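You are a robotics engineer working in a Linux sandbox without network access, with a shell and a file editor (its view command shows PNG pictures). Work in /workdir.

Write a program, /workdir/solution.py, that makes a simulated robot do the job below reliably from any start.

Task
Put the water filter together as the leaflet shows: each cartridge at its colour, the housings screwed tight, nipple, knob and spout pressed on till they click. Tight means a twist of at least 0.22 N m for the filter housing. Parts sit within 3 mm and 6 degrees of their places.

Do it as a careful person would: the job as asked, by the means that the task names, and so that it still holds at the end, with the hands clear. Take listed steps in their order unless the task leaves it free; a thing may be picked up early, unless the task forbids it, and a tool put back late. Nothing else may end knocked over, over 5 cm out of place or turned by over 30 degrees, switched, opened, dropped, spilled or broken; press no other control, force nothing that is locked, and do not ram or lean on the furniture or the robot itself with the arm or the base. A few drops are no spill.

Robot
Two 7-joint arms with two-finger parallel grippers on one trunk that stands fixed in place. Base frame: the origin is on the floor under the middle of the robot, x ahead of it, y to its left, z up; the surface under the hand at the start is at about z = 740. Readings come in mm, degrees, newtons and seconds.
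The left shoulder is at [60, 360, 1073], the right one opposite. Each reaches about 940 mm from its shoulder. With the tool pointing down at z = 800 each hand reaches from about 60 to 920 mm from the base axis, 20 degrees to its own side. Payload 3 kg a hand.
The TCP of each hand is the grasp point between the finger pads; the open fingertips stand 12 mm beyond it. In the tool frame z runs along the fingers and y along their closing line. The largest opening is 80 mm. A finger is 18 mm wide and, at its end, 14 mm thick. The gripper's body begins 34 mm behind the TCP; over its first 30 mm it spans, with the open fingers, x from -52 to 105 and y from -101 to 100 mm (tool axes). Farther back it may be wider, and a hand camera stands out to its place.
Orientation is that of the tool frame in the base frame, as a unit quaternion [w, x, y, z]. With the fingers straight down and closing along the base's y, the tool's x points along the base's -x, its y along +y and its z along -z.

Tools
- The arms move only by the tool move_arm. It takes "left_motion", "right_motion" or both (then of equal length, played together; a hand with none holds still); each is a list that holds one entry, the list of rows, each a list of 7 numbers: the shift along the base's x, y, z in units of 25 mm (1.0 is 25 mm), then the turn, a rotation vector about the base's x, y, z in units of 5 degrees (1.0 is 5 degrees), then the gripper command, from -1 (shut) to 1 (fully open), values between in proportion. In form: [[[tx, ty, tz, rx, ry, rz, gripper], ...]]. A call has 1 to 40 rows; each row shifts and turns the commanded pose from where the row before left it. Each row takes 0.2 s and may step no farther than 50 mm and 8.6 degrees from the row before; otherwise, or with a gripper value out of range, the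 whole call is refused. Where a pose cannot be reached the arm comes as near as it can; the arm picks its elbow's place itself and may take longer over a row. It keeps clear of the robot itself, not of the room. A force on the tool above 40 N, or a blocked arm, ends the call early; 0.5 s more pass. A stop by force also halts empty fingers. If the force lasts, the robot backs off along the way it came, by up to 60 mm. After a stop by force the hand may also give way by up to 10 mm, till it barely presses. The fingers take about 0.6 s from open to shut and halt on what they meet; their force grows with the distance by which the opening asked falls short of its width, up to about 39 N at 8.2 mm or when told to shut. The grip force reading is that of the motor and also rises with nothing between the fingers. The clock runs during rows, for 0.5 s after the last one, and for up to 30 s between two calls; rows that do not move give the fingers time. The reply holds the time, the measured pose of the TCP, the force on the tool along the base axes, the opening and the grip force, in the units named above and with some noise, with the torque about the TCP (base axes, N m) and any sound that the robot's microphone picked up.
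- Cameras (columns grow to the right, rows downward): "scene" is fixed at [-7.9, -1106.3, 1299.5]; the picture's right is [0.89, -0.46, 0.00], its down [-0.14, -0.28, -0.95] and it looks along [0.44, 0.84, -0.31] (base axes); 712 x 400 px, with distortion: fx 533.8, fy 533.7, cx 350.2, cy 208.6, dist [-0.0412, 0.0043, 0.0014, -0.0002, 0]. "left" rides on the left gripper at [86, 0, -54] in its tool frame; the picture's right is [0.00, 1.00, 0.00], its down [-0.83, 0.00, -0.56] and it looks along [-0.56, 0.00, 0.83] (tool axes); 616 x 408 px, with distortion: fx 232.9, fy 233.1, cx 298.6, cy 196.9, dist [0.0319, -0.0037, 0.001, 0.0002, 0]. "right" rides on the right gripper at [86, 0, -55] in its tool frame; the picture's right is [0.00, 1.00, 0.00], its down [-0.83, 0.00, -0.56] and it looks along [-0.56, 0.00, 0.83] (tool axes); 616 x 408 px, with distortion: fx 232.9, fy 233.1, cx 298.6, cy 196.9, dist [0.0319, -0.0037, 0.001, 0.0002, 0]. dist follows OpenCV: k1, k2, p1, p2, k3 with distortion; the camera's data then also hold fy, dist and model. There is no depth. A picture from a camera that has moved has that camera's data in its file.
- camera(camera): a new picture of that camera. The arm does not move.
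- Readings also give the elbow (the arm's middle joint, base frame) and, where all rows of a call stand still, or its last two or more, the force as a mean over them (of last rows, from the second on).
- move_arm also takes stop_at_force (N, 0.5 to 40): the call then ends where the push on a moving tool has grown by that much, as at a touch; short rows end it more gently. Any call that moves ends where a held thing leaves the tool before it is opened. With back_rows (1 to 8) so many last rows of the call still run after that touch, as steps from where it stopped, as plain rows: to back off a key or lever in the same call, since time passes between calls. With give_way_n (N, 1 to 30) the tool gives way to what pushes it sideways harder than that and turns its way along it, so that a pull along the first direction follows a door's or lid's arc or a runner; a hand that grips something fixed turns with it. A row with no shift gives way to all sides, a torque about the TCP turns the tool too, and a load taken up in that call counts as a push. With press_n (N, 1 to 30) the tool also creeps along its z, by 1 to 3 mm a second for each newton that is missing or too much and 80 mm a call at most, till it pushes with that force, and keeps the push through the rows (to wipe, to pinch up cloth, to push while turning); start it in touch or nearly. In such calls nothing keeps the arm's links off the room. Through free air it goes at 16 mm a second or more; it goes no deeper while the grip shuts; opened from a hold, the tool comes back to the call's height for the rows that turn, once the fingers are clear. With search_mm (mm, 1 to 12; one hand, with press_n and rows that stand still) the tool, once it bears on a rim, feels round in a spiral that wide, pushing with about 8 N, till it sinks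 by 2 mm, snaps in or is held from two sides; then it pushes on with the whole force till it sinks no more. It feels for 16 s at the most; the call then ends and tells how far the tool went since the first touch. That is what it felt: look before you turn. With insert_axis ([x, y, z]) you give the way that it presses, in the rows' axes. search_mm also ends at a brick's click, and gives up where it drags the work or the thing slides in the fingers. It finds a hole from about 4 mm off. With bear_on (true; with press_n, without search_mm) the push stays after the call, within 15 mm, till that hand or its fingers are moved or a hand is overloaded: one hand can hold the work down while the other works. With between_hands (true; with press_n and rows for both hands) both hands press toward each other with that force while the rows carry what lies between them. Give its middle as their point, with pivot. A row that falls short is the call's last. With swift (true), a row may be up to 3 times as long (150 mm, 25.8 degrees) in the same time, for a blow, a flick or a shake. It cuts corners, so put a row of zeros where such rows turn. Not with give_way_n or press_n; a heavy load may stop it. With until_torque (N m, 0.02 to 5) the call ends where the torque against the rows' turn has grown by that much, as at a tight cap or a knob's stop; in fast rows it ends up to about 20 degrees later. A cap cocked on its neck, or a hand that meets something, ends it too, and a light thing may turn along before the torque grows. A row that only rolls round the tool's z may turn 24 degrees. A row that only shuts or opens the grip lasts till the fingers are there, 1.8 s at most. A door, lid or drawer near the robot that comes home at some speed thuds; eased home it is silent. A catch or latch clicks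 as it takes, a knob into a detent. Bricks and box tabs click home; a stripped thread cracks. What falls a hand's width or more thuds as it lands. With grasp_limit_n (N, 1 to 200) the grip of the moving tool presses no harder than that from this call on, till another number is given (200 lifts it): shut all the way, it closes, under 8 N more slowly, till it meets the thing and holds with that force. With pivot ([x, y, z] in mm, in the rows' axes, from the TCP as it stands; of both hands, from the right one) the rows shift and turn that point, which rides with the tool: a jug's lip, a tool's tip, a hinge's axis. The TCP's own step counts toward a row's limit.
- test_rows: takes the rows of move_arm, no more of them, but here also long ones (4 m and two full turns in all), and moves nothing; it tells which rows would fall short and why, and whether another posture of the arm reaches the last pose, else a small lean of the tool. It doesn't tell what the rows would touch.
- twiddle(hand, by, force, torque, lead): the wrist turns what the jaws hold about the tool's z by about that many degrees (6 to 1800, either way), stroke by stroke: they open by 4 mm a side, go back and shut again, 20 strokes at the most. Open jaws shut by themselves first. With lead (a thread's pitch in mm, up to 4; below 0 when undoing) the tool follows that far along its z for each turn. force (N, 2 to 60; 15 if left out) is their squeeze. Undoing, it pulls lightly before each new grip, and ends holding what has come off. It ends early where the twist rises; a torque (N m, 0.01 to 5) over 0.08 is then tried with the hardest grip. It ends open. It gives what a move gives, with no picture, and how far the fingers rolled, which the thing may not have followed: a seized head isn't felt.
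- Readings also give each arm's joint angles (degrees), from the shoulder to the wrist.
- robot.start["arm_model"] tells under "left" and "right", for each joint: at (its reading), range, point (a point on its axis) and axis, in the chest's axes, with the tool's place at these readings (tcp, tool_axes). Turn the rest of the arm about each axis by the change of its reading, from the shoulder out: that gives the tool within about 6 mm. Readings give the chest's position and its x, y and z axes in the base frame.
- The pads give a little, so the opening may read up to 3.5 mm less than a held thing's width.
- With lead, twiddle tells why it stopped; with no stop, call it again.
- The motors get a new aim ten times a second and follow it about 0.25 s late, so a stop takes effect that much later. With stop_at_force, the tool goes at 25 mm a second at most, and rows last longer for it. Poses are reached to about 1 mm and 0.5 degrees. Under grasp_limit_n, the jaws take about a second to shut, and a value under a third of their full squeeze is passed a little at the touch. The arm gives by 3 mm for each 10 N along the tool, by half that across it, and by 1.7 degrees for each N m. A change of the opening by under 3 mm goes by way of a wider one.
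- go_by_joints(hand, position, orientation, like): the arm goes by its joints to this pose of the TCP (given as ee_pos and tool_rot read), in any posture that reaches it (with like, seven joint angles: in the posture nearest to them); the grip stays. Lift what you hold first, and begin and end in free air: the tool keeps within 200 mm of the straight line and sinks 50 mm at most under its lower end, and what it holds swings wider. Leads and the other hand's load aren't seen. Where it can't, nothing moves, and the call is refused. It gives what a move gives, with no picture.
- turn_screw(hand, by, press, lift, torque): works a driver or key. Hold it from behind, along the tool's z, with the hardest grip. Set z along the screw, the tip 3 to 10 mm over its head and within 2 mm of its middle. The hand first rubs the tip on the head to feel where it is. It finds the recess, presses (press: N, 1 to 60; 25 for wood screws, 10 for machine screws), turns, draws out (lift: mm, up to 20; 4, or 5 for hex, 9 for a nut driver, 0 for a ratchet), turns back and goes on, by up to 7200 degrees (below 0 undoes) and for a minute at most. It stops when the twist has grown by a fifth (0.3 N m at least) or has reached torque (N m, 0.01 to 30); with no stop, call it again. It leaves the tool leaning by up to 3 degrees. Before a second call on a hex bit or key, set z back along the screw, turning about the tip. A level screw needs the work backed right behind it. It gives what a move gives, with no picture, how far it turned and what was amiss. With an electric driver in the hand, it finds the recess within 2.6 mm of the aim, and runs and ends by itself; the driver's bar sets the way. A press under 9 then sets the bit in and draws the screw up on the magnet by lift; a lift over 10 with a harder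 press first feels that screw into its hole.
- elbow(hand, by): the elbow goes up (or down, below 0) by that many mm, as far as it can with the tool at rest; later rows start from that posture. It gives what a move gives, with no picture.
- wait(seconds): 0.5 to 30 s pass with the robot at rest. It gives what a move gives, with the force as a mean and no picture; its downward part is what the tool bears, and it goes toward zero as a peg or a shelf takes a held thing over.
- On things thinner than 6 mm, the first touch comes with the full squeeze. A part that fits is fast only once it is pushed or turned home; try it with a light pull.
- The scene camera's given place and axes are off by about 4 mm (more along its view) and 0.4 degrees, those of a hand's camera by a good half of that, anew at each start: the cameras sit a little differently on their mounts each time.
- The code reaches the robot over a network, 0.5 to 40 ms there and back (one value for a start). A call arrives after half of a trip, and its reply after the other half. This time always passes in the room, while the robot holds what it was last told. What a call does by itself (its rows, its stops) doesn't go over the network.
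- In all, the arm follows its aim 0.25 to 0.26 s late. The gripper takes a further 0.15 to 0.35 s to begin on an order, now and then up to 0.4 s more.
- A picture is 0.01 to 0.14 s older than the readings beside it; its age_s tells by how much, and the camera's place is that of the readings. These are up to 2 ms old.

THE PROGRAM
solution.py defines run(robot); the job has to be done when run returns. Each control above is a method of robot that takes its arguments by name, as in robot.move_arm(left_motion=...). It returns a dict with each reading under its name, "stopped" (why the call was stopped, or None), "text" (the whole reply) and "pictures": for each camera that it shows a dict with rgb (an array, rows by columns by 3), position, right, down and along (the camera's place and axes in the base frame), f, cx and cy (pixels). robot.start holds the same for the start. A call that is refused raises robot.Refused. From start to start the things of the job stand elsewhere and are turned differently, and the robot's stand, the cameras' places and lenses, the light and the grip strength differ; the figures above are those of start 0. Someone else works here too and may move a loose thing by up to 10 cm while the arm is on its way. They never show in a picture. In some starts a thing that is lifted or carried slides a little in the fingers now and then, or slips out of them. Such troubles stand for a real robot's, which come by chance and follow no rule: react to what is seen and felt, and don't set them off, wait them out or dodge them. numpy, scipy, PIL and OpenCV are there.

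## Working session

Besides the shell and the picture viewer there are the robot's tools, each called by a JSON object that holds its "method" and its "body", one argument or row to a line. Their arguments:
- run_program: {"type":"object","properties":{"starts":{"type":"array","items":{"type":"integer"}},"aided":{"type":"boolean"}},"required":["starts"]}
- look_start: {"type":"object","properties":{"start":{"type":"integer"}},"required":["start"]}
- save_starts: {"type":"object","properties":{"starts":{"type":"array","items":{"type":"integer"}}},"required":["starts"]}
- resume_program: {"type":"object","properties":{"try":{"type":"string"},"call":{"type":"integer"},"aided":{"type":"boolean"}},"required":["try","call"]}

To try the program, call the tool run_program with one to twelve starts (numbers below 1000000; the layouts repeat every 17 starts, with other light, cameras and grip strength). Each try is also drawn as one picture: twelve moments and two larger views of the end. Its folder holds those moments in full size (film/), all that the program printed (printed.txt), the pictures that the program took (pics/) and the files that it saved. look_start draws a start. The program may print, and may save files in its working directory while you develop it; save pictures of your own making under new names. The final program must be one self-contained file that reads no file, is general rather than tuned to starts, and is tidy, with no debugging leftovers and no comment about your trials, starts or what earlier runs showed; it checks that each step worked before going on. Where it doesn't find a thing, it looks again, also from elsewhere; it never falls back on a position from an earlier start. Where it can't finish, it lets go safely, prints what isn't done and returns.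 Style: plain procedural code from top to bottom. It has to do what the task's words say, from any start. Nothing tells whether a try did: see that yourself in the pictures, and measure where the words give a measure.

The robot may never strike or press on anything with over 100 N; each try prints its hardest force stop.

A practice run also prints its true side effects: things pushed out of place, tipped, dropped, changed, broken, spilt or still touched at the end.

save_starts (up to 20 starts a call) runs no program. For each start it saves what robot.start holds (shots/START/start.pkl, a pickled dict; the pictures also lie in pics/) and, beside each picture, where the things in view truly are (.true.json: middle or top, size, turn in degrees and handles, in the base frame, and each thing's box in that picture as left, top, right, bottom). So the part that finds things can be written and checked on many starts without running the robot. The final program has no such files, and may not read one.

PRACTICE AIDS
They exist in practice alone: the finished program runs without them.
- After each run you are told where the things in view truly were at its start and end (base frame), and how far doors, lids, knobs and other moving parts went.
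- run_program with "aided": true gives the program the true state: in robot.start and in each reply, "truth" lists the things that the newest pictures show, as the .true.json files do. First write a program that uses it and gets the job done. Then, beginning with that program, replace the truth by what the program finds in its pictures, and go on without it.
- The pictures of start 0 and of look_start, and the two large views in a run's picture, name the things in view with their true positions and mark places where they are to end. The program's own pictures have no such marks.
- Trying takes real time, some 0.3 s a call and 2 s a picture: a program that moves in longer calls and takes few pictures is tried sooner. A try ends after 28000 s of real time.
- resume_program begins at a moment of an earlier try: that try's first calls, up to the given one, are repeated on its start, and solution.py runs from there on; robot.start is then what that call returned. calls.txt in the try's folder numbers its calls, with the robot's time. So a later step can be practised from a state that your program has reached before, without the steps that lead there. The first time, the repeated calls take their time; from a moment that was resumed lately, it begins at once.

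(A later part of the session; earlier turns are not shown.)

```bash
cd /workdir; cat src/a_shapes.py src/b_vision.py
```

```text
"""Puts the water filter together.

The hand cameras find every thing by fitting its outline to the pictures. Each part is then gripped,
stood upright or passed to the other hand if need be, and put in its place by sight and by feel.
Lengths are in mm and angles in degrees.
"""
import cv2
import numpy as np
from scipy.spatial.transform import Rotation

# ---------------------------------------------------------------- geometry

TABLE = 740.0
UP = np.array([0.0, 0.0, 1.0])
DOWN = np.diag([-1.0, 1.0, -1.0])


def vec(*values):
    return np.array(values, float)


def norm(v):
    return np.sqrt(np.einsum('...i,...i->...', v, v))


def unit(v):
    return v / np.maximum(norm(v), 1e-9)[..., None]


def turn(vector):
    """The rotation matrix of a rotation vector."""
    return Rotation.from_rotvec(np.array(vector, float), degrees=True).as_matrix()


def turn_of(matrix):
    return Rotation.from_matrix(matrix).as_rotvec(degrees=True)


def swing(a, b):
    """The shortest rotation vector that takes the direction a to the direction b."""
    axis = np.cross(a, b + vec(1e-7, 2e-7, 0))
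    return unit(axis) * np.degrees(np.arctan2(norm(axis), np.sum(a * b, -1)))[..., None]


def heading(v):
    return np.degrees(np.arctan2(v[..., 1], v[..., 0]))


def wrapped(angle):
    return (angle + 180) % 360 - 180


def circle(radius, z, count):
    angle = np.linspace(0, 2 * np.pi, count + 1)
    return np.stack([radius * np.cos(angle), radius * np.sin(angle), np.full(count + 1, float(z))], 1)


def lattice(xs, ys, zs):
    return np.stack(np.meshgrid(xs, ys, zs, indexing='ij'), -1).reshape(-1, 3).astype(float)


# ---------------------------------------------------------------- the things' shapes
# A thing's own frame has its origin in the middle of its underside and z along its axis.
# Drums and wires are round bodies, blocks are boxes, lines are straight edges that can be seen,
# and spots are points with a known colour.

DECK = 32.0
BOARD = 8.0
SOCKET = (80.0, -36.0, BOARD)
BOSSES = [(-87.0, 25.0), (0.0, 25.0), (87.0, 25.0)]
PINS = {'nipple': (-105.0, -45.0, 4.8), 'knob': (45.0, -45.0, 3.8), 'spout': (108.0, -45.0, 5.8)}
CARTRIDGES = ['sediment cartridge', 'carbon cartridge', 'ceramic cartridge']
GOOSENECK = np.array([(0, 0, 33), (0, 0, 150), (0, -2, 160), (0, -7, 168), (0, -15, 173.5), (0, -25, 175.5),
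                      (0, -48, 175.5), (0, -56, 172), (0, -60, 163), (0, -60, 148)], float)


def drum(low, high, radius, colour=None, bevel=0.5, x=0.0, y=0.0, glass=False):
    return dict(low=low, high=high, radius=radius, colour=colour, bevel=bevel, at=vec(x, y, 0), glass=glass)


def polygon(corners):
    corners = np.array(corners, float)
    return list(zip(corners, np.roll(corners, -1, 0)))


def rectangle(x, y, z, half_x, half_y):
    return polygon([(x + i * half_x, y + j * half_y, z) for i, j in ((-1, -1), (1, -1), (1, 1), (-1, 1))])


def shape(spots=(), drums=(), wires=(), blocks=(), lines=()):
    """Gathers a shape, with points on its skin and its bodies as solids: (middle, axes, half sizes, round, glass)."""
    solids = [(d['at'] + UP * (d['low'] + d['high']) / 2, np.eye(3),
               vec(d['radius'], d['radius'], (d['high'] - d['low']) / 2), True, d['glass']) for d in drums]
    solids += [((a + b) / 2, turn(swing(UP, unit(b - a))), vec(radius, radius, norm(b - a) / 2 + 1), True, False)
               for path, radius, _ in wires for a, b in zip(path, path[1:])]
    solids += [(vec(*middle), turn((lean, 0, 0)), vec(*half), False, False) for middle, half, lean in blocks]
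    bounds = [middle + sign * (norm(axes[:, :2]) * half[0] + abs(axes[:, 2]) * half[2] if is_round else abs(axes) @ half)
              for middle, axes, half, is_round, _ in solids for sign in (-1, 1)]
    skin = [middle + circle(half[0], z, 12) @ axes.T for middle, axes, half, _, _ in solids
            for z in np.linspace(-half[2], half[2], 1 + int(half[2] / 5))]
    low, high = np.min(bounds, 0), np.max(bounds, 0)
    return dict(spots=[(vec(*point), colour) for point, colour in spots], drums=drums, wires=wires, lines=lines,
                solids=solids, skin=np.vstack(skin), low=low, high=high, corners=lattice(*zip(low, high)))


SHAPES = {
    'base': shape(
        spots=[((x, y, DECK), 'sky') for x, y in ((0, -42), (-44, -8), (44, -8), (-50, -48), (76, -42))],
        drums=[drum(DECK - 1, DECK + 14, 22.4, 'white', 4, x, y) for x, y in BOSSES]
        + [drum(DECK + 13, DECK + 30, 5, None, 2.2, x, y) for x, y in BOSSES]
        + [drum(DECK - 0.5, DECK + 14, radius, None, 1.5, x, y) for x, y, radius in PINS.values()],
        blocks=[((0, 0, DECK / 2), (130, 62.5, DECK / 2), 0), ((0, 0, 3), (135, 67.5, 3), 0)],
        lines=[line for x, _ in BOSSES for line in rectangle(x, -14.6, DECK + 0.5, 20, 4.5)]),
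    'board': shape(
        spots=[((x, y, BOARD), 'grey') for x in (0, -112, 112) for y in (-20, -132, 132)],
        blocks=[((0, 0, BOARD / 2), (130, 150, BOARD / 2), 0)],
        lines=rectangle(0, 0, BOARD, 130, 150)),
    'racks': shape(
        drums=[drum(BOARD, 26, 4.5, None, 1, x, 40) for x in (-88, 0, 88)],
        blocks=[((x, -85, 12), (33, 15, 4), 0) for x in (-88, 0, 88)]),
    'socket': shape(drums=[drum(BOARD, 35, 14.5, None, 1.5, *SOCKET[:2])]),
    'leaflet': shape(
        spots=[((x, y, z), 'white') for x in (0, -204, 204) for y, z in ((-90, 10), (-20, 125))],
        blocks=[((0, 10.2, 117.4), (210, 30, 156), -31.5), ((0, 0, 3), (210, 97, 3), 0)],
        lines=polygon([(-210, -96, 2), (210, -96, 2), (210, 65, 265), (-210, 65, 265)])),
    'ring': shape(
        spots=[(point, 'red') for point in circle(25.3, 2.5, 7)[:-1]],
        wires=[(circle(25.4, 2.5, 24), 2.6, 'red')]),
    'sediment cartridge': shape(
        spots=[((10, 0, 96), 'bright')] + [((0, 0, z), 'white') for z in (17, 52, 70, 34)],
        drums=[drum(0, 104.5, 18, 'white', 0.6)]),
    'housing': shape(
        spots=[((0, 0, 110), 'blue')] + [(point, 'blue') for point in circle(23, 112, 3)[:-1]]
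        + [(point, 'blue') for point in circle(25.5, 10, 5)[:-1]],
        drums=[drum(0, 21, 28.2, 'blue', 2.5), drum(21, 104, 25, glass=True), drum(103.5, 126, 27, 'blue', 4)]),
    'nipple': shape(
        spots=[((0, 0, z), 'yellow') for z in (14, 4, 24, 38)],
        drums=[drum(0, 23, 10.8, 'yellow', 1.2), drum(24.5, 44.3, 5.4, 'yellow', 1.2)]),
    'knob': shape(
        spots=[((0, 0, 8), 'black')] + [(point, 'black') for point in circle(8, 8, 3)[:-1]],
        drums=[drum(0, 22, 14.2, 'black', 2.3)]),
    'spout': shape(
        spots=[(point, 'shiny') for point in GOOSENECK[[1, 0, 4, 6, 9]]] + [((0, 0, 90), 'shiny')],
        drums=[drum(0, 29.5, 11, None, 1)],
        wires=[(GOOSENECK, 5.45, None)]),
    'stem': shape(
        spots=[((0, 0, z), 'shiny') for z in (80, 10, 150, 45, 115)],
        drums=[drum(0, 29.5, 11, None, 1)],
        wires=[(GOOSENECK[:2], 5.45, None)]),
}
for name, tint in (('carbon cartridge', 'black'), ('ceramic cartridge', 'orange')):
    banded = [drum(0, 9, 18), drum(9, 95.5, 17.9, tint, 0), drum(95.5, 104.5, 18)]
    SHAPES[name] = shape(spots=[((0, 0, z), tint) for z in (88, 52, 17, 70, 34)], drums=banded)


def thing(kind, pos, rot):
    return dict(kind=kind, pos=np.array(pos, float), rot=np.array(rot, float))


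def point_of(item, x, y, z):
    return item['pos'] + item['rot'] @ vec(x, y, z)


def height_of(kind):
    return SHAPES[kind]['high'][2]


def middle_of(item):
    return point_of(item, 0, 0, height_of(item['kind']) / 2)


def skin_of(item):
    return SHAPES[item['kind']]['skin'] @ item['rot'].T + item['pos']


def corners_of(item):
    return SHAPES[item['kind']]['corners'] @ item['rot'].T + item['pos']


def tilt_of(item):
    return float(norm(swing(UP, item['rot'][:, 2])))


def reversed_part(part):
    """The part turned end for end in the same space."""
    return dict(part, pos=point_of(part, 0, 0, height_of(part['kind'])), rot=part['rot'] @ DOWN)


def gap(points, items, limit, glass=True):
    """The signed distance from each point to the nearest of the things, or the limit if that is less."""
    flat = points.reshape(-1, 3)
    nearest = np.full(len(flat), float(limit))
    for item in items:
        corners = corners_of(item)
        low, high = corners.min(0) - limit, corners.max(0) + limit
        close = np.flatnonzero(flat[:, 2] < high[2])
        for k in (1, 0):
            close = close[abs(flat[close, k] - (low[k] + high[k]) / 2) < (high[k] - low[k]) / 2]
        local = (flat[close] - item['pos']) @ item['rot']
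        for middle, axes, half, is_round, see_through in SHAPES[item['kind']]['solids'] if len(close) else ():
            if see_through and not glass:
                continue
            x, y, z = abs(axes.T @ (local - middle).T)
            out = np.array([np.sqrt(x * x + y * y), z] if is_round else [x, y, z]) - half[int(is_round):, None]
            distance = np.sqrt((np.maximum(out, 0) ** 2).sum(0)) + np.minimum(out.max(0), 0)
            nearest[close] = np.minimum(nearest[close], distance)
    return nearest.reshape(points.shape[:-1])


def underside(kind, rot):
    """How far a part's lowest point lies above its origin, for one or many orientations."""
    lows = []
    for middle, axes, half, _, _ in SHAPES[kind]['solids']:
        rise = np.clip(abs(rot[..., 2, :] @ axes[:, 2]), 0, 1)
        lows.append(rot[..., 2, :] @ middle - half[2] * rise - half[0] * np.sqrt(1 - rise ** 2))
    return np.min(lows, 0)


def outline(kind, eye, step):
    """The outline of a shape as seen from many places, all in the shape's own frame.

    Gives points about a step apart, their outward normals, their weights and the colours inside them.
    """
    form = SHAPES[kind]
    eye = eye[:, None]
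    pieces = []

    def spaced(length, least=1):
        count = max(least, int(round(length / step)))
        return (np.arange(count) + 0.5) / count

    def add(points, tangent, outward, radius, length, colour):
        normal = np.cross(tangent, unit(points - eye))
        weight = norm(normal) * np.minimum(length / step / points.shape[-2], 1.0)
        normal = unit(normal)
        normal *= outward if np.isscalar(outward) else np.sign(np.sum(normal * outward, -1))[..., None]
        pieces.append((points + radius * normal, normal, weight, [colour] * weight.shape[1]))

    for body in form['drums']:
        if body['glass']:
            continue
        bevel = body['bevel']
        radius, low, high = body['radius'] - bevel, body['low'] + bevel, body['high'] - bevel
        away = (eye - body['at']) * vec(1, 1, 0)
        front = unit(away)
        side = np.cross(UP, front)
        limb = np.arccos(np.minimum(body['radius'] / norm(away), 1.0))
        for sign, level in ((-1, low), (1, high)):
            radial = front * np.cos(limb)[..., None] + sign * side * np.sin(limb)[..., None]
            points = body['at'] + radius * radial + UP * (low + spaced(high - low)[:, None] * (high - low))
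            add(points, UP, radial, bevel, (high - low) * (limb > 0), body['colour'])
            faces = sign * (eye[..., 2] - level) > 0
            span = np.where(faces, np.pi - limb, limb)
            angle = (np.pi * faces + span * (2 * spaced(np.pi * radius, 2) - 1))[..., None]
            radial = front * np.cos(angle) + side * np.sin(angle)
            add(body['at'] + radius * radial + UP * level, np.cross(UP, radial), radial + sign * UP, bevel,
                2 * span * body['radius'], body['colour'])
    for path, radius, colour in form['wires']:
        run = np.r_[0, np.cumsum(norm(np.diff(path, axis=0)))]
        along = spaced(run[-1]) * run[-1]
        points = np.stack([np.interp(along, run, path[:, k]) for k in range(3)], 1)
        for sign in (-1, 1):
            add(points, unit(np.diff(path, axis=0))[np.searchsorted(run, along) - 1], sign, radius, run[-1], colour)
    for a, b in form['lines']:
        add(a + spaced(norm(b - a))[:, None] * (b - a), unit(b - a), 1, 0.0, norm(b - a), None)
    points, normals, weights = (np.concatenate([piece[k] for piece in pieces], 1) for k in range(3))
    return points, normals, weights, np.array([colour or '' for piece in pieces for colour in piece[3]])


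# ---------------------------------------------------------------- the leaflet's steps
# A seat is a kind of part with its place on the base.

STEPS = [[('ring', x, y, DECK) for x, y in BOSSES],
         [(kind, x, y, DECK + 14) for kind, (x, y) in zip(CARTRIDGES, BOSSES)],
         [('housing', x, y, DECK + 5) for x, y in BOSSES]] + [[(kind, x, y, DECK)] for kind, (x, y, _) in PINS.items()]
filled = []


def open_seats():
    """The seats that are still empty in the first step that isn't finished."""
    left = [[seat for seat in step if seat not in filled] for step in STEPS]
    return next((step for step in left if step), [])


def seated(seat, base):
    return dict(thing(seat[0], point_of(base, *seat[1:]), base['rot']), seat=seat)


# ---------------------------------------------------------------- the hand's shape, in the tool frame
# Boxes as (low corner, high corner). A finger's y is counted from its pad.

HANDS = ('left', 'right')
SIDES = {'left': 1, 'right': -1}
FINGER = [((-9, 0, -7), (9, 14.5, 12)), ((-9, 8, -15), (9, 21, -7)), ((-10, 11, -34), (10, 28, -15))]
PALM = ((-23, -102, -62), (23, 102, -34))
BODY = [PALM, ((-31, -102, -104), (31, 102, -62)), ((-52, -20, -84), (-20, 20, -40)),
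        ((70, -24, -84), (110, 24, -43)), ((25, -22, -100), (80, 22, -72)), ((-30, -97, -150), (30, -40, -104))]
FLANGE = lattice([0], [0], (-135, -170, -205, -245, -285))
PAD_EDGES = [((9, 1, 8.5), (9, 7, 8.5)), ((9, 8.8, 6), (9, 9.15, -4)),
             ((9, 1.5, -6.25), (9, 7, -6.25)), ((-9, 1.5, -5.95), (-9, 7, -5.95))]
CAMERA_PLACE = vec(86, 0, -55)
CAMERA_AXES = turn((0, 0, 90)) @ turn((-34.23, 0, 0))


def both_fingers(points, opening):
    points = np.array(points, float) + vec(0, opening / 2, 0)
    return points, points * vec(1, -1, 1)


# ---------------------------------------------------------------- pictures

# Colours as limits on a pixel's measures, which are logarithms: of red / green, of blue / green,
# of red / blue, of the brightness over its median and over its surroundings, and of the contrast close by.
SOFTNESS = dict(red=0.1, blue=0.1, warm=0.12, light=0.3, peak=0.12, contrast=0.1)
COLOURS = {
    'red': dict(red=(0.3, 9), blue=(-0.27, 9)),
    'orange': dict(red=(0.32, 9), blue=(-9, -0.28)),
    'yellow': dict(red=(0.0, 0.35), blue=(-9, -0.42)),
    'blue': dict(warm=(-9, -0.24)),
    'sky': dict(warm=(-0.42, -0.04), light=(-0.3, 9)),
    'white': dict(warm=(-0.12, 0.28), light=(-0.1, 9)),
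    'bright': dict(warm=(-0.12, 0.22), light=(0.08, 9), peak=(0.08, 9)),
    'black': dict(warm=(-0.25, 0.3), light=(-9, -0.36)),
    'grey': dict(warm=(-0.15, 0.23), light=(-0.5, 0.36)),
    'shiny': dict(warm=(-0.2, 0.55), contrast=(0.14, 9)),
}
cameras = {hand: dict(place=CAMERA_PLACE, axes=CAMERA_AXES, cast={}) for hand in HANDS}


def to_pixels(view, points):
    local = (points - view['eye']) @ view['axes']
    return view['f'] * local[..., :2] / np.maximum(local[..., 2:], 1.0) + view['centre']


def read_map(view, image, points):
    """A map's values at the points' pixels, and whether the camera has a free sight of each."""
    pixels = np.clip(to_pixels(view, points) + 0.5, 0, vec(*view['free'].shape[::-1]) - 1).astype(int)
    return image[..., pixels[..., 1], pixels[..., 0]], view['free'][pixels[..., 1], pixels[..., 0]]


def sample(image, pixels):
    return cv2.remap(image, pixels.astype(np.float32), None, cv2.INTER_CUBIC, borderMode=cv2.BORDER_REPLICATE)


def place_camera(view):
    """Sets the pose of a view's camera from the hand's, and masks what the hand itself hides."""
    view['eye'] = view['tcp'] + view['tool'] @ cameras[view['hand']]['place']
    view['axes'] = view['tool'] @ cameras[view['hand']]['axes']
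    free = view['frame'].copy()
    boxes = [box for part in FINGER for box in both_fingers(lattice(*zip(*part)), view['opening'])]
    for box in boxes + [lattice(*zip(*PALM))]:
        pixels = to_pixels(view, view['tcp'] + box @ view['tool'].T)
        cv2.fillConvexPoly(free, cv2.convexHull(pixels.astype(np.int32)), 0)
    view['free'] = cv2.erode(free, np.ones((7, 7), np.uint8), borderValue=0) > 0


def make_view(hand, picture, tcp, opening):
    """Straightens a picture and works out its edges, by direction, and its colour measures."""
    f, centre = picture['f'], vec(picture['cx'], picture['cy'])
    lens = np.array([[f, 0, centre[0]], [0, picture.get('fy', f), centre[1]], [0, 0, 1]])
    ideal = np.array([[f, 0, centre[0]], [0, f, centre[1]], [0, 0, 1]])
    rgb = np.asarray(picture['rgb'], np.float32)
    size = rgb.shape[1::-1]
    source = cv2.initUndistortRectifyMap(lens, vec(*picture.get('dist', [0] * 5)), None, ideal, size, cv2.CV_32FC2)[0]
    image = cv2.GaussianBlur(np.maximum(sample(rgb, source), 0), (0, 0), 0.6)
    image *= float(np.clip(130 / (1 + np.median(image[:size[1] * 5 // 8])), 0.8, 1.6))
    slope_x, slope_y = (cv2.Sobel(image, cv2.CV_32F, k, 1 - k, scale=0.125) for k in (1, 0))
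    slopes = np.array([norm(slope_x * float(np.cos(a)) + slope_y * float(np.sin(a))) for a in np.arange(8) * np.pi / 8])
    power = np.maximum(slopes - 1.5 * np.roll(slopes, 4, 0), 0) ** 2
    edges = (255 * power / (power + 36)).astype(np.uint8)
    red, green, blue = np.log(image + 8).transpose(2, 0, 1)
    light = np.log(image.mean(2) + 8)
    measures = dict(red=red - green, blue=blue - green, warm=red - blue, light=light - np.median(light[:size[1] * 5 // 8]),
                    peak=light - cv2.blur(light, (71, 71)),
                    contrast=cv2.morphologyEx(light, cv2.MORPH_GRADIENT, np.ones((11, 11), np.uint8)))
    axes = np.array([picture['right'], picture['down'], picture['along']], float).T
    view = dict(hand=hand, tcp=np.array(tcp, float), tool=axes @ CAMERA_AXES.T, opening=opening,
                f=f, centre=centre, image=image, measures=measures, colours={},
                frame=((source >= 0) & (source <= vec(*size) - 1)).all(2).astype(np.uint8),
                edges=np.array([cv2.blur(cv2.dilate(e, np.ones((3, 3), np.uint8)), (3, 3)) for e in edges]))
    place_camera(view)
    return view


def colour_map(view, colour):
    """How well each pixel has a colour, from 0 to 1."""
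    if colour not in view['colours']:
        shares = []
        for key, (low, high) in COLOURS[colour].items():
            measure = view['measures'][key] - cameras[view['hand']]['cast'].get(key, 0)
            shares.append(np.minimum(measure - low, high - measure) / SOFTNESS[key])
        view['colours'][colour] = np.clip(np.min(shares, 0) + 0.5, 0, 1).astype(np.float32)
    return view['colours'][colour]


def colour_share(views, points, colour):
    """How well the points have a colour, over all the views that show them."""
    total, count = 0.0, 0.0
    for view in views:
        value, free = read_map(view, colour_map(view, colour), points)
        total, count = total + value * free, count + free
    return (total + 0.2) / (count + 0.7)


def edge_share(views, kind, pos, rots, way):
    """For many poses (pos, rots[way]), the share of the outline that lies near an edge of its own direction."""
    step = norm(SHAPES[kind]['high'] - SHAPES[kind]['low']) ** 0.5 * 1.25
    _, first, alike = np.unique(np.round(pos / 50) @ (1e6, 1e8, 1e10) + way, return_index=True, return_inverse=True)
    rot = rots[way[first]]
    total, count = np.zeros(len(pos)), np.zeros(len(pos))
    for view in views:
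        points, normals, weights, _ = outline(kind, np.einsum('hi,hij->hj', view['eye'] - pos[first], rot), step)
        into_view = rot.transpose(0, 2, 1) @ view['axes']
        points, weights = points @ into_view, weights / weights.sum(1, keepdims=True)
        direction = np.round(heading(normals @ into_view) / 22.5).astype(int) % 8
        origin = (pos - view['eye']) @ view['axes']
        near = np.flatnonzero((abs(to_pixels(view, pos) - view['centre']) < view['centre'] + 70).all(1))
        origin, like = origin[near], alike[near]
        rows, columns = view['free'].shape
        for k in range(points.shape[1]):
            x, y, z = (origin + points[like, k]).T
            u = np.clip(view['f'] * x / z + view['centre'][0] + 0.5, 0, columns - 1).astype(int)
            v = np.clip(view['f'] * y / z + view['centre'][1] + 0.5, 0, rows - 1).astype(int)
            weight = weights[like, k] * view['free'][v, u]
            total[near] += weight * view['edges'][direction[like, k], v, u] / 255
            count[near] += weight
    return total / (count + 0.5)


# ---------------------------------------------------------------- fitting a shape to pictures

def visible_outline(view, item, others):
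    """The points of a thing's outline that nothing hides, with their normals, weights and colours."""
    distance = norm(view['eye'] - middle_of(item))
    step = distance / view['f'] * (10 if item['kind'] in ('board', 'leaflet') else 3)
    points, normals, weights, colours = outline(item['kind'], ((view['eye'] - item['pos']) @ item['rot'])[None], step)
    points, normals, weights = points[0] @ item['rot'].T + item['pos'], normals[0] @ item['rot'].T, weights[0]
    whole = weights.sum()
    shown = np.flatnonzero(read_map(view, view['free'], points)[1] & (weights > 0.1))
    sight = view['eye'] - points[shown]
    walk = np.minimum(2 + np.arange(40) ** 1.55, norm(sight)[:, None])
    rays = points[shown, None] + unit(sight)[:, None] * walk[..., None]
    blockers = [item] + [other for other in others if other is not item]
    shown = shown[gap(rays, blockers, 0, glass=False).min(1) > -0.5]
    return points[shown], normals[shown], weights[shown], colours[shown], weights[shown].sum() / whole


def match_edges(view, points, normals, colours, reach):
    """For each outline point: the pixels to the edge along its normal, how clear that is, and pixels per mm."""
    flat = (normals @ view['axes'])[:, :2]
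    offsets = np.arange(-reach - 2, reach + 2.1, 0.5)
    pixels = to_pixels(view, points)[:, None] + unit(flat)[:, None] * offsets[:, None]
    profile = sample(view['image'], pixels)
    slope = norm(profile[:, 4:-2] - profile[:, 2:-4])
    before, here, after = slope[:, :-2], slope[:, 1:-1], slope[:, 2:]
    sideways = unit(flat)[:, None, ::-1] * vec(0.5, -0.5)
    across = norm(sample(view['image'], pixels + sideways) - sample(view['image'], pixels - sideways))[:, 4:-4]
    power = np.maximum(here - 1.5 * across, 0)
    clear = power ** 2 / (power ** 2 + 36) * (here >= before) * (here > after)
    merit = clear * (power + 1) ** 0.3 / (1 + (offsets[4:-4] / reach) ** 2)
    for colour in set(colours) - {''}:
        share = np.clip(sample(colour_map(view, colour), pixels[colours == colour]), 0, 1)
        merit[colours == colour] *= (0.5 + 0.5 * share[:, :-8]) * (1 - 0.6 * share[:, 8:])
    best = np.arange(len(points)), merit.argmax(1)
    bend = np.minimum(before[best] - 2 * here[best] + after[best], -1e-6)
    shift = offsets[4:-4][best[1]] + np.clip(0.25 * (before[best] - after[best]) / bend, -0.25, 0.25)
    return shift, clear[best], view['f'] / ((points - view['eye']) @ view['axes'][:, 2] * norm(flat))


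def robust_step(rows, shifts, weights, spread, moved, reach):
    """A least-squares step that discounts stray edges and keeps the whole change within about its spread."""
    stiffness = 1 / np.square(spread)
    step = np.zeros(len(spread))
    for scale in (reach, reach / 2, reach / 3, reach / 4):
        trust = weights / (1 + ((shifts - rows @ step) / max(scale, 0.6)) ** 2)
        step = np.linalg.solve(rows.T * trust @ rows + np.diag(stiffness), rows.T @ (trust * shifts) - stiffness * moved)
    return step


def motion_rows(points, normals, scale, pivot, frame):
    """The pixels that each outline point moves for a shift and a turn along a frame's axes."""
    return np.hstack([normals @ frame, np.radians(np.cross(points - pivot, normals)) @ frame]) * scale[:, None]


def displace(item, step, pivot, frame):
    change = turn(frame @ step[3:])
    item['pos'] = pivot + change @ (item['pos'] - pivot) + frame @ step[:3]
    item['rot'] = change @ item['rot']


def fit(item, views, others, spread, reaches=(6, 4, 2.5, 2), pivot=None, frame=np.eye(3)):
    """A copy of a thing, moved till its outline lies on the pictures' edges.

    The spread tells how far it may shift and turn along each axis. The copy's 'match' is the share
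    of its outline that lies on an edge, and its 'seen' the number of whole outlines in sight.
    """
    others = [other for other in others if other is not item]
    item = dict(item, match=0.0, seen=0.0)
    pivot = middle_of(item) if pivot is None else pivot
    moved = np.zeros(6)
    for reach in reaches:
        centre = pivot + frame @ moved[:3]
        found, item['seen'] = [], 0.0
        for view in views:
            points, normals, weights, colours, shown = visible_outline(view, item, others)
            if len(points) > 3:
                shift, clear, scale = match_edges(view, points, normals, colours, reach)
                found.append((motion_rows(points, normals, scale, centre, frame), shift, weights, clear))
                item['seen'] += shown
        if not found:
            return dict(item, match=0.0)
        rows, shift, weights, clear = (np.concatenate(column) for column in zip(*found))
        step = robust_step(rows, shift, weights * clear, vec(*spread), moved, reach)
        displace(item, step, centre, frame)
        moved += step
        item['match'] = float(np.sum(weights * clear / (1 + ((shift - rows @ step) / 1.2) ** 4)) / weights.sum())
    return item


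def pad_outline(view):
    """Points on the edges of the dark finger pads, with their normals, weights and colours."""
    ends = view['tcp'] + np.concatenate(both_fingers(PAD_EDGES, view['opening'])) @ view['tool'].T
    points = np.linspace(ends[:, 0], ends[:, 1], 6)
    normals = unit(np.cross(ends[:, 1] - ends[:, 0], points - view['eye']))
    return points.reshape(-1, 3), normals.reshape(-1, 3), np.ones(6 * len(ends)), []


def find_fingers(view):
    """Sets a camera's place on its mount roughly by the dark pads, and its colour cast by the white fingers."""
    def on_fingers(points):
        return view['tcp'] + np.concatenate(both_fingers(points, view['opening'])) @ view['tool'].T

    shifts = lattice(*[np.arange(-10.5, 10.6, 0.75)] * 3)
    offsets = shifts @ view['tool'].T
    score = -0.1 * norm(shifts)
    points, normals, _, _ = pad_outline(view)
    for point, direction in zip(points, heading(normals @ view['axes'])):
        score += read_map(view, view['edges'][round(direction / 22.5) % 8], point - offsets)[0] / 255
    for point in on_fingers(lattice([9], [3, 5, 7], [-4, 0, 3, 6])):
        score += read_map(view, colour_map(view, 'black'), point - offsets)[0]
    camera = cameras[view['hand']]
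    camera['place'] = camera['place'] + shifts[score.argmax()]
    place_camera(view)
    white = on_fingers([(9, 11.5, 0), (9, 15, -11), (9, 18, -15), (9, 21, -19)])
    camera['cast'] = {key: float(read_map(view, view['measures'][key], white)[0].mean()) for key in ('red', 'blue', 'warm')}
    view['colours'].clear()


def calibrate(views, items):
    """Finds how the cameras sit on their mounts, from the finger pads and from things that rest flat."""
    spread = vec(*[4, 4, 4, 0.15, 0.15, 0.15] * 2, *[10, 10, 0.1, 0.01, 0.01, 5] * len(items))
    moved = np.zeros(len(spread))
    for reach in (3, 2, 2):
        found = []
        for view in views:
            place_camera(view)
            sources = [pad_outline(view)] + [visible_outline(view, item, items)[:4] for item in items]
            for k, (points, normals, weights, colours) in enumerate(sources):
                if len(points) > 3:
                    shift, clear, scale = match_edges(view, points, normals, colours, reach)
                    rows = np.zeros((len(points), 2 + len(items), 6))
                    rows[:, HANDS.index(view['hand'])] = -motion_rows(points, normals, scale, view['eye'], view['tool'])
                    if k:
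                        rows[:, 1 + k] = motion_rows(points, normals, scale, items[k - 1]['pos'], np.eye(3))
                    found.append((rows.reshape(len(points), -1), shift, weights * clear))
        step = robust_step(*(np.concatenate(column) for column in zip(*found)), spread, moved, reach)
        moved += step
        for camera, change in zip(cameras.values(), step.reshape(-1, 6)):
            camera.update(place=camera['place'] + change[:3], axes=turn(change[3:]) @ camera['axes'])
        for item, change in zip(items, step.reshape(-1, 6)[2:]):
            displace(item, change, item['pos'], np.eye(3))
    for view in views:
        place_camera(view)
```

```bash
cd /workdir; cat src/c_search.py src/e_move.py
```

```text
# ---------------------------------------------------------------- finding things

FLAT = ('base', 'board', 'leaflet')
FIXTURES = ('racks', 'socket')
RESTING = (15, 15, 0.3, 0.05, 0.05, 8)
FREE = (15, 15, 6, 12, 12, 15)
WORK_AREA = (vec(250, -850), vec(1150, 850))
YAWS = {'base': range(0, 360, 4), 'board': range(-180, 0, 4), 'leaflet': range(-130, -50, 3), 'spout': range(0, 360, 12)}
TILTS = {'ring': (15, 90), 'knob': (22.5, 90), 'nipple': (15, 180), 'housing': (11.25, 180), 'stem': (7.5, 135),
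         **dict.fromkeys(CARTRIDGES, (10, 90))}


def orientations(kind, manner):
    """The ways in which a thing may stand, lie or lean, in groups that differ only by a turn about the vertical."""
    if kind in YAWS:
        return [turn(np.outer(YAWS[kind], UP))]
    step, most = TILTS[kind]
    groups = []
    for tilt in np.arange(0, most + 1, step):
        if manner == ('leaning' if tilt % 90 else 'lying' if tilt else 'standing'):
            yaws = np.linspace(0, 360, 1 + int(359 * np.sin(np.radians(tilt)) / step), endpoint=False)
            groups.append(turn(np.outer(yaws[yaws < (180 if tilt == most == 90 else 360)], UP)) @ turn((0, tilt, 0)))
    return groups


def level_at(points, items):
    """The height of the flat surface under each point: the table, a board, a rack or the base."""
    level = np.full(points.shape[:-1], TABLE)
    for item in items:
        for middle, _, half, is_round, _ in SHAPES[item['kind']]['solids'] if item['kind'] != 'leaflet' else ():
            inside = (abs((points - item['pos']) @ item['rot'] - middle) < half)[..., :2].all(-1) & (not is_round)
            level = np.maximum(level, inside * (TABLE + middle[2] + half[2]))
    return level


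def candidates(kind, rots, views, known, area):
    """The best places in an area for a thing in some orientations, by colours and edges, with their scores."""
    spots = SHAPES[kind]['spots']
    step = {'board': 8, 'leaflet': 9, 'base': 5, 'housing': 5, 'ring': 3, 'nipple': 3}.get(kind, 4)
    levels = (0,) if kind in FLAT else (0, BOARD, 2 * BOARD, DECK) if kind == 'ring' else (0, BOARD, DECK)
    heights = TABLE + vec(*levels) - (0 if kind in FLAT else underside(kind, rots[0])) + rots[0, 2] @ spots[0][0]
    anchors = lattice(*(np.arange(low, high, step) for low, high in zip(*area)), heights)
    for leaflet in (other for other in known if other['kind'] == 'leaflet'):
        behind = (anchors - leaflet['pos']) @ leaflet['rot'] + vec(0, 96, 0)
        anchors = anchors[(behind[:, 1] < 0) | (abs(behind[:, 0]) > 210 + behind[:, 1] / 4)]
    share = colour_share(views, anchors, spots[0][1])
    seeds = np.flatnonzero(share > 0.45)
    seeds = seeds[gap(anchors[seeds], [other for other in known if other['kind'] not in FIXTURES], 2) > 1]
    found = [(np.zeros((1, 3)), rots[:1], np.zeros(1))]
    for batch in np.array_split(seeds, 1 + len(seeds) * len(rots) // 150000):
        which, way = np.repeat(batch, len(rots)), np.tile(np.arange(len(rots)), len(batch))
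        total = share[which]
        for count, (spot, colour) in enumerate(spots[1:], 2):
            total = total + colour_share(views, anchors[which] + (rots @ (spot - spots[0][0]))[way], colour)
            keep = total > (0.35 if len(rots) == 1 else 0.55) * count - 0.1
            which, way, total = which[keep], way[keep], total[keep]
        if len(which):
            pos = anchors[which] - (rots @ spots[0][0])[way]
            score = edge_share(views, kind, pos, rots, way) * np.sqrt(total / len(spots))
            keep = np.argsort(-score)[:2000]
            found.append((pos[keep], rots[way[keep]], score[keep]))
    return tuple(np.concatenate(column) for column in zip(*found))


def add_goosenecks(views, pos, rots, score):
    """Makes places for the whole spout from the best places for its stem."""
    best = np.argsort(-score)[:800]
    rots = (rots[best, None] @ orientations('spout', 'standing')[0]).reshape(-1, 3, 3)
    pos = np.repeat(pos[best], len(rots) // len(best), 0)
    return pos, rots, edge_share(views, 'spout', pos, rots, np.arange(len(rots)))


def rate(item, views):
    """A fitted thing with how sure it is, by its edges, its colours and how much of it is in sight."""
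    colours = [colour_share(views, point_of(item, *spot), colour) for spot, colour in SHAPES[item['kind']]['spots']]
    sure = item['match'] * item['seen'] / (item['seen'] + 0.25) * min(1, np.mean(colours) / 0.6)
    if item['kind'] == 'housing':
        mouth, cap = (colour_share(views, point_of(item, 0, 0, z), 'blue') for z in (11, 115))
        sure *= 1 - 0.5 * max(mouth - cap, 0)
    return dict(item, sure=sure)


def settle(item, views, others):
    """Fits a thing as standing or lying flat if it nearly does, and else freely."""
    kind = item['kind']
    if kind in FLAT:
        return fit(item, views, others + [seated(seat, item) for seat in filled if kind == 'base'], RESTING, (8, 6, 4, 4, 2.5, 2))
    item = fit(item, views, others, FREE, (7, 5, 4, 2.5, 2))
    axis, level = item['rot'][:, 2], level_at(middle_of(item), others)
    lean = min((swing(axis, direction) for direction in (UP, -UP, unit(axis * vec(1, 1, 0) + 1e-6))), key=norm)
    slight = 9 if kind in ('knob', 'ring') else 4 if abs(axis[2]) > 0.7 else 2.5
    if kind == 'spout' or norm(lean) > 4 * slight:
        return item
    flat = dict(item)
    displace(flat, np.r_[0, 0, 0, lean], middle_of(flat), np.eye(3))
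    height = flat['pos'][2] + underside(kind, flat['rot']) - level
    flat['pos'] = flat['pos'] - UP * height * (abs(height) < (12 if kind in CARTRIDGES and abs(axis[2]) > 0.7 else 4.5))
    flat = fit(flat, views, others, RESTING, (4, 2.5, 2))
    return flat if norm(lean) < slight or flat['match'] > item['match'] - 0.02 else item


def is_borne(item, others):
    """Whether a thing touches the table or other things so that they could hold it up."""
    skin = skin_of(item)
    props = [other for other in others if other['kind'] != 'leaflet']
    feet = skin[np.minimum(gap(skin, props, 6), skin[:, 2] - TABLE) < 5]
    touches = np.vstack([feet, skin[gap(skin, others, 6) < 5]]) - middle_of(item)
    return item['kind'] in FLAT or (len(feet) > 0 and (touches @ circle(1, 0, 12).T).max(0).min() > -10)


def is_clear_of(item, others):
    """Whether a thing could be where it seems to be, without sinking into the table or into other things."""
    if item['kind'] in FLAT:
        return gap(item['pos'] + UP, others, 60) > 50
    room = gap(skin_of(item), [other for other in others if other['kind'] not in FIXTURES], 0).min()
    if item['kind'] not in ('ring', 'housing'):
        core = [point_of(item, 0, 0, share * height_of(item['kind'])) for share in (0.3, 0.5, 0.8)]
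        room = min(room, gap(np.array(core), others, 0).min())
    twins = [other for other in others if other['kind'] == item['kind'] and norm(middle_of(other) - middle_of(item)) < 15]
    lowest = item['pos'][2] + (0 if item['kind'] == 'spout' else underside(item['kind'], item['rot']))
    return room > -5 and not twins and lowest > TABLE - 5


def polish(item, views, others):
    """The best of a fit and of new fits from close by, since a fit may stick to the wrong edges."""
    starts = [item] + [reversed_part(item)] * (item['kind'] == 'housing')
    fits = [rate(settle(dict(start, pos=start['pos'] + shift), views, others), views)
            for start in starts for shift in np.vstack([np.eye(3), -np.eye(3)]) * 4.5]
    return max([item] + fits, key=lambda fitted: fitted['sure'])


def search(kind, manner, count, views, known, area=WORK_AREA):
    """Fits the likeliest places of so many things of a kind that stand, lie or lean, apart from the known things."""
    if kind == 'spout' and manner != 'standing':
        rough = [add_goosenecks(views, *candidates('stem', rots, views, known, area)) for rots in orientations('stem', manner)]
    else:
        rough = [candidates(kind, rots, views, known, area) for rots in orientations(kind, manner)]
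    pos, rot, score = (np.concatenate(column) for column in zip(*rough))
    tips = pos + rot @ SHAPES[kind]['low'] if kind in YAWS else pos + rot[:, :, 2] * height_of(kind)
    fitted = []
    for _ in range(4 + 3 * count + 5 * (manner == 'leaning')):
        best = score.argmax()
        if score[best] < 0.12:
            break
        fitted.append(rate(settle(thing(kind, pos[best], rot[best]), views, known), views))
        score[(norm(pos - pos[best]) < 7.5) & (norm(tips - tips[best]) < 7.5)] = 0
        score[norm(pos + tips - pos[best] - tips[best]) < 70] *= 0.75
    chosen = []
    for item in sorted(fitted, key=lambda item: -item['sure']):
        if item['sure'] > 0.3 and len(chosen) <= count and all(norm(middle_of(item) - middle_of(other)) > 15 for other in chosen):
            chosen.append(item if kind in FLAT or (item['sure'] > 0.7 and kind != 'housing') else polish(item, views, known))
    return chosen + fitted


# ---------------------------------------------------------------- moving

PARKED = {hand: (vec(400, 640 * SIDES[hand], 1120), DOWN) for hand in HANDS}
STILL = np.zeros((1, 6))
readings = {}
openings = {}
things = []


class Setback(Exception):
    """Something did not go as planned, so the table has to be looked over again."""


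def note(reply):
    readings.clear()
    readings.update(reply)
    return reply.get('stopped')


def pose_of(hand):
    w, x, y, z = readings[hand + '_tool_rot']
    return vec(*readings[hand + '_ee_pos']), Rotation.from_quat([x, y, z, w]).as_matrix()


def above(pose, height):
    return pose[0] + height * UP, pose[1]


def play(robot, motions, **options):
    """Plays rows of shifts and turns for one hand or both. Gives the reason if they were stopped."""
    count = max(len(rows) for rows in motions.values())
    for first in range(0, count, 40):
        for hand, rows in motions.items():
            rows = np.pad(rows, ((0, count - len(rows)), (0, 0)))[first:first + 40] / vec(25, 25, 25, 5, 5, 5)
            options[hand + '_motion'] = [np.c_[rows, np.full(len(rows), openings[hand] / 40 - 1)].tolist()]
        if note(robot.move_arm(**options)):
            return readings['stopped']
    return None


def go(robot, ways, stride=45):
    """Moves one hand or both through tool poses in free air, with a short halt at each."""
    motions = {}
    for hand, poses in ways.items():
        places, axes = blend(hand, [pose_of(hand)] + [pose for pose in poses for _ in range(2)], stride)
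        motions[hand] = np.c_[np.diff(places, axis=0), turn_of(axes[1:] @ axes[:-1].transpose(0, 2, 1))]
    if play(robot, motions):
        raise Setback('a move was stopped: ' + readings['stopped'])
    for hand, poses in ways.items():
        place, axes = pose_of(hand)
        if norm(place - poses[-1][0]) > 15 or norm(turn_of(axes @ poses[-1][1].T)) > 5:
            raise Setback(f'the {hand} hand fell short of its aim')


def raise_elbow(robot, hand):
    """Brings the elbow up again if it has swung aside."""
    ahead = unit((posture(hand, *pose_of(hand))[0] - shoulders[hand]) * vec(1, 1, 0))
    if abs(np.cross(UP, ahead) @ (vec(*readings[hand + '_elbow']) - shoulders[hand])) > 100:
        note(robot.elbow(hand=hand, by=300))


def travel(robot, hand, pose, load=None):
    go(robot, {hand: route(hand, pose_of(hand), pose, things, load)})
    raise_elbow(robot, hand)


def park(robot, hand):
    if norm(pose_of(hand)[0] - PARKED[hand][0]) > 20:
        travel(robot, hand, PARKED[hand])


def align(robot, hand, pose, point, tolerance):
    """Goes to a tool pose close by, and nudges the hand till a point that rides with it is in its place."""
    tip = (point - pose[0]) @ pose[1]
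    go(robot, {hand: [pose]}, 12)
    for _ in range(6):
        place, axes = pose_of(hand)
        miss = (point - place - axes @ tip)[:2]
        if norm(miss) < tolerance or play(robot, {hand: [np.r_[0.5 * miss, 0, 0, 0, 0]]}):
            break


def feel(robot, hand, rise, step, force):
    """Goes straight up or down in steps till the hand meets a force, and tells whether it did."""
    count = int(abs(rise) / step) + 1
    return play(robot, {hand: [np.r_[rise / count * UP, 0, 0, 0]] * count}, stop_at_force=force)


def set_fingers(robot, hand, opening, squeeze=200):
    openings[hand] = min(opening, 80)
    play(robot, {hand: STILL}, grasp_limit_n=squeeze)


def look(robot, hand):
    picture = robot.camera(camera=hand)['pictures'][hand]
    return make_view(hand, picture, readings[hand + '_ee_pos'], readings[hand + '_opening'])


# ---------------------------------------------------------------- knowing where things are

COUNTS = {'base': 1, 'leaflet': 1, 'board': 2, 'ring': 3, 'housing': 3, **dict.fromkeys(CARTRIDGES[::-1], 1),
          'nipple': 1, 'spout': 1, 'knob': 1}
VIEWPOINTS = [(470, 155, 1170, 24), (640, 155, 1140, 14), (640, -155, 1140, 14), (470, -155, 1170, 24)]
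VIEW_SHIFTS = [(0, 315, 0), (-40, 420, -30), (25, 250, -30), (-90, 500, 0)]
CLOSE_BY = (1.5, 1.5, 0.1, 0.02, 0.02, 2)


def of_kind(kind):
    return [item for item in things if item['kind'] == kind]


def the_base():
    return of_kind('base')[0]


def forget(item):
    things[:] = [other for other in things if other is not item]


def fit_on_seat(seat, views):
    """Fits a part that is on its seat's axis, for its height and its tilt."""
    part = seated(seat, the_base())
    fits = [fit(thing(part['kind'], part['pos'] + rise * UP, part['rot']), views, things,
                (0.2, 0.2, 0.2, 0.4, 0.4, 2), (6, 3, 2), part['pos']) for rise in (0, 5, 10)]
    return rate(max(fits, key=lambda item: item['match'] - norm(item['pos'] - part['pos']) / 70), views)


def seems_gone(item, views):
    """Whether the place of a thing is in plain sight, and the thing is not there."""
    if any(norm((other['pos'] - item['pos'])[:2]) < 5 for other in of_kind('housing') if other is not item):
        return False
    item = fit(item, views, things, (3, 3, 1, 1, 1, 3), (6, 3, 2))
    return item['seen'] > 0.6 and item['match'] < 0.25


def take_views(robot, shift):
    views = []
    for x, y, z, lean in VIEWPOINTS:
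        axes = turn((0, lean, 0)) @ DOWN
        place = vec(x, y, z) - axes @ CAMERA_PLACE
        go(robot, {hand: [(place + vec(*shift) * vec(1, SIDES[hand], 1), axes)] for hand in HANDS})
        views += [look(robot, hand) for hand in HANDS]
    if not cameras['left']['cast']:
        for view in views[:2]:
            find_fingers(view)
        calibrate(views, [])
    return views


def guesses_for(kind, manner, count, views, former):
    """Fits things of a kind where they were last seen and on their seats, or wherever they may rest in a manner."""
    if manner == 'as before':
        places = [thing(kind, item['pos'], item['rot']) for item in former if item['kind'] == kind]
        places += [reversed_part(item) for item in places if kind == 'housing']
        fitted = [rate(settle(item, views, things), views) for item in places]
        for socket in of_kind('socket') if kind == 'spout' else ():
            middle = point_of(socket, *SOCKET)[:2]
            fitted += search(kind, 'standing', count, views, things, (middle - 25, middle + 25))
        return fitted + [fit_on_seat(seat, views) for seat in open_seats() if seat[0] == kind]
    return search(kind, manner, count, views, things)


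def add_thing(item, views):
    """Adds a thing to the known ones, with what is fixed on it."""
    things.append(item)
    if item['kind'] == 'base':
        things.extend(seated(seat, item) for seat in filled)
    if item['kind'] == 'board':
        fixtures = [fit(dict(item, kind=name), views, things, (1, 1, 0.1, 0.01, 0.01, 0.3), (2, 2)) for name in FIXTURES]
        things.append(max(fixtures, key=lambda fixture: fixture['match']))


def find_kinds(kinds, manners, views, former, doubted=()):
    """Adds the things that aren't known yet: sure ones at once, less sure ones when all manners are tried."""
    def wanted(kind):
        return COUNTS[kind] - len(of_kind(kind)) + sum(item['kind'] == kind for item in doubted)

    def merit(item):
        return item['sure'] * (1 if is_borne(item, things) else 0.65)

    guesses = {kind: [] for kind in kinds}
    for manner in manners + (None,):
        for kind in filter(wanted, kinds):
            guesses[kind] += guesses_for(kind, manner, wanted(kind), views, former) if manner else []
            least = {'spout': 0.5, 'ring': 0.5, 'knob': 0.8}.get(kind, 0.56) if manner else 0.4
            for item in sorted(guesses[kind], key=merit, reverse=True):
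                if wanted(kind) and merit(item) > least and is_clear_of(item, things):
                    add_thing(item, views)


def find_parts(views, former):
    """Finds the loose parts. A part that has left its seat counts as loose again."""
    doubted = [item for item in things if 'seat' in item and seems_gone(item, views)]
    find_kinds([kind for kind in COUNTS if kind in GRIPS], ('as before', 'standing', 'lying', 'leaning'), views, former, doubted)
    for item in doubted:
        if len(of_kind(item['kind'])) > COUNTS[item['kind']]:
            filled.remove(item['seat'])
            forget(item)
    for seat in open_seats():
        home = seated(seat, the_base())
        for item in of_kind(seat[0]) if seat[0] in CARTRIDGES + ['ring'] else ():
            if norm(item['pos'] - home['pos']) < 2 and tilt_of(item) < 3:
                filled.append(seat)
                item.update(home)


def survey(robot, turn_number):
    """Looks the table over with both hands, and again from other places while something is missing."""
    for hand in HANDS:
        park(robot, hand)
        openings[hand] = 80
    former = [item for item in things if 'seat' not in item]
    things.clear()
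    for k in range(3):
        views = take_views(robot, VIEW_SHIFTS[(turn_number + k) % len(VIEW_SHIFTS)])
        find_kinds(FLAT, ('as before', 'standing'), views, former)
        if not of_kind('base'):
            continue
        if turn_number + k == 0:
            calibrate(views, of_kind('base') + of_kind('board'))
        find_parts(views, former)
        if turn_number + k == 0:
            calibrate(views, [item for item in things if tilt_of(item) < 1
                              and item['kind'] in ('base', 'board', 'ring', 'housing', 'nipple', 'knob')])
        if all(len(of_kind(kind)) == count for kind, count in COUNTS.items()):
            break
    if not of_kind('base'):
        raise Setback('the filter base was not found')


def refit(item, view, others):
    """Fits a resting thing anew in one close view, also from places round it unless it is plainly where it was."""
    best = fit(item, [view], others, CLOSE_BY, (4, 2.5, 2))
    others = [other for other in others if other is not item]
    for shift in circle(4, 0, 6)[:-1] if best['match'] < 0.65 else ():
        fitted = fit(dict(item, pos=item['pos'] + shift), [view], others, CLOSE_BY, (7, 5, 4, 2.5, 2))
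        best = fitted if fitted['match'] > best['match'] + 0.02 else best
    return rate(best, [view])


def follow_base(view, held):
    """Fits the base anew, and moves the seated parts with it. Where the housings hide it, they vouch for it."""
    base = the_base()
    fitted = refit(base, view, things + [held])
    if fitted['seen'] < 0.06 and not any(seems_gone(item, [view]) for item in of_kind('housing')):
        return
    if fitted['match'] < 0.4:
        raise Setback('the base is no longer where it was')
    base.update(fitted)
    for item in things:
        if 'seat' in item:
            item.update(seated(item['seat'], base))


def look_closely(robot, hand, part):
    """Fits a loose part anew from close by."""
    view = look(robot, hand)
    fitted = refit(part, view, things)
    if fitted['sure'] < 0.3 or norm(middle_of(fitted) - middle_of(part)) > 9:
        raise Setback(f"the {part['kind']} is no longer where it was")
    return fitted, view


def bore_down(knob, views):
    """The knob with its bored end as its underside. The end that faces a camera best is plain or bored."""
    view = max(views, key=lambda view: abs(unit(view['eye'] - middle_of(knob)) @ knob['rot'][:, 2]))
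    if (view['eye'] - middle_of(knob)) @ knob['rot'][:, 2] < 0:
        knob = reversed_part(knob)
    face = np.vstack([circle(radius, height_of('knob'), 12) for radius in (1.5, 3, 4.5, 7)])
    light = read_map(view, view['measures']['light'], face @ knob['rot'].T + knob['pos'])[0]
    uneven = np.std(light - face @ np.linalg.lstsq(face, light, rcond=None)[0])
    return reversed_part(knob) if uneven > 0.07 else knob


def needs_study(part):
    if 'studied' in part or 'seat' in part:
        return False
    askew = tilt_of(part) > 6 if part['kind'] == 'spout' else 1 < tilt_of(part) % 90 < 89
    return askew or part['kind'] == 'knob' or part.get('sure', 1) < 0.5


def study(robot, part):
    """Fits a part anew in two views from close by."""
    poses = [(middle_of(part) + height * UP, turn(yaw * UP) @ DOWN) for height in (60, 90, 140, 200, 260) for yaw in SPINS]
    places, axes = (np.array(column) for column in zip(*poses))
    eyes = places + axes @ CAMERA_PLACE
    others = [other for other in things if other is not part]
    hidden = gap(np.linspace(middle_of(part), eyes, 40), others, 6).min(0) < 5
    facing = np.minimum(abs(unit(eyes - middle_of(part)) @ part['rot'][:, 2]), 0.75)
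    merit = facing * (30 if part['kind'] == 'knob' else -3) - 20 * hidden - places[:, 2] / 30
    choices = []
    for hand in HANDS:
        for nearer in (0, 60, 120):
            spots = places + nearer * unit((shoulders[hand] - places) * vec(1, 1, 0))
            pair = [spots + side * axes[..., 1] for side in (-40, 40)]
            cost = sum(pose_costs(hand, spot, axes, (80,), things, lift=0) for spot in pair) - merit + nearer / 3
            choices.append((cost.min(), hand, [(spot[cost.argmin()], axes[cost.argmin()]) for spot in pair]))
    cost, hand, poses = min(choices, key=lambda choice: choice[0])
    part['studied'] = True
    if not np.isfinite(cost):
        return
    take_turn(robot, hand)
    views = []
    for pose in poses:
        travel(robot, hand, pose)
        views.append(look(robot, hand))
    fitted = polish(rate(settle(part, views, others), views), views, others)
    if fitted['sure'] < 0.35:
        raise Setback(f"the {part['kind']} is no longer where it was")
    part.update(bore_down(fitted, views) if part['kind'] == 'knob' else fitted)


def take_turn(robot, hand):
    """Parks the other hand, and has this one open wide on its next move."""
    park(robot, HANDS[1 - HANDS.index(hand)])
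    openings[hand] = 80
```

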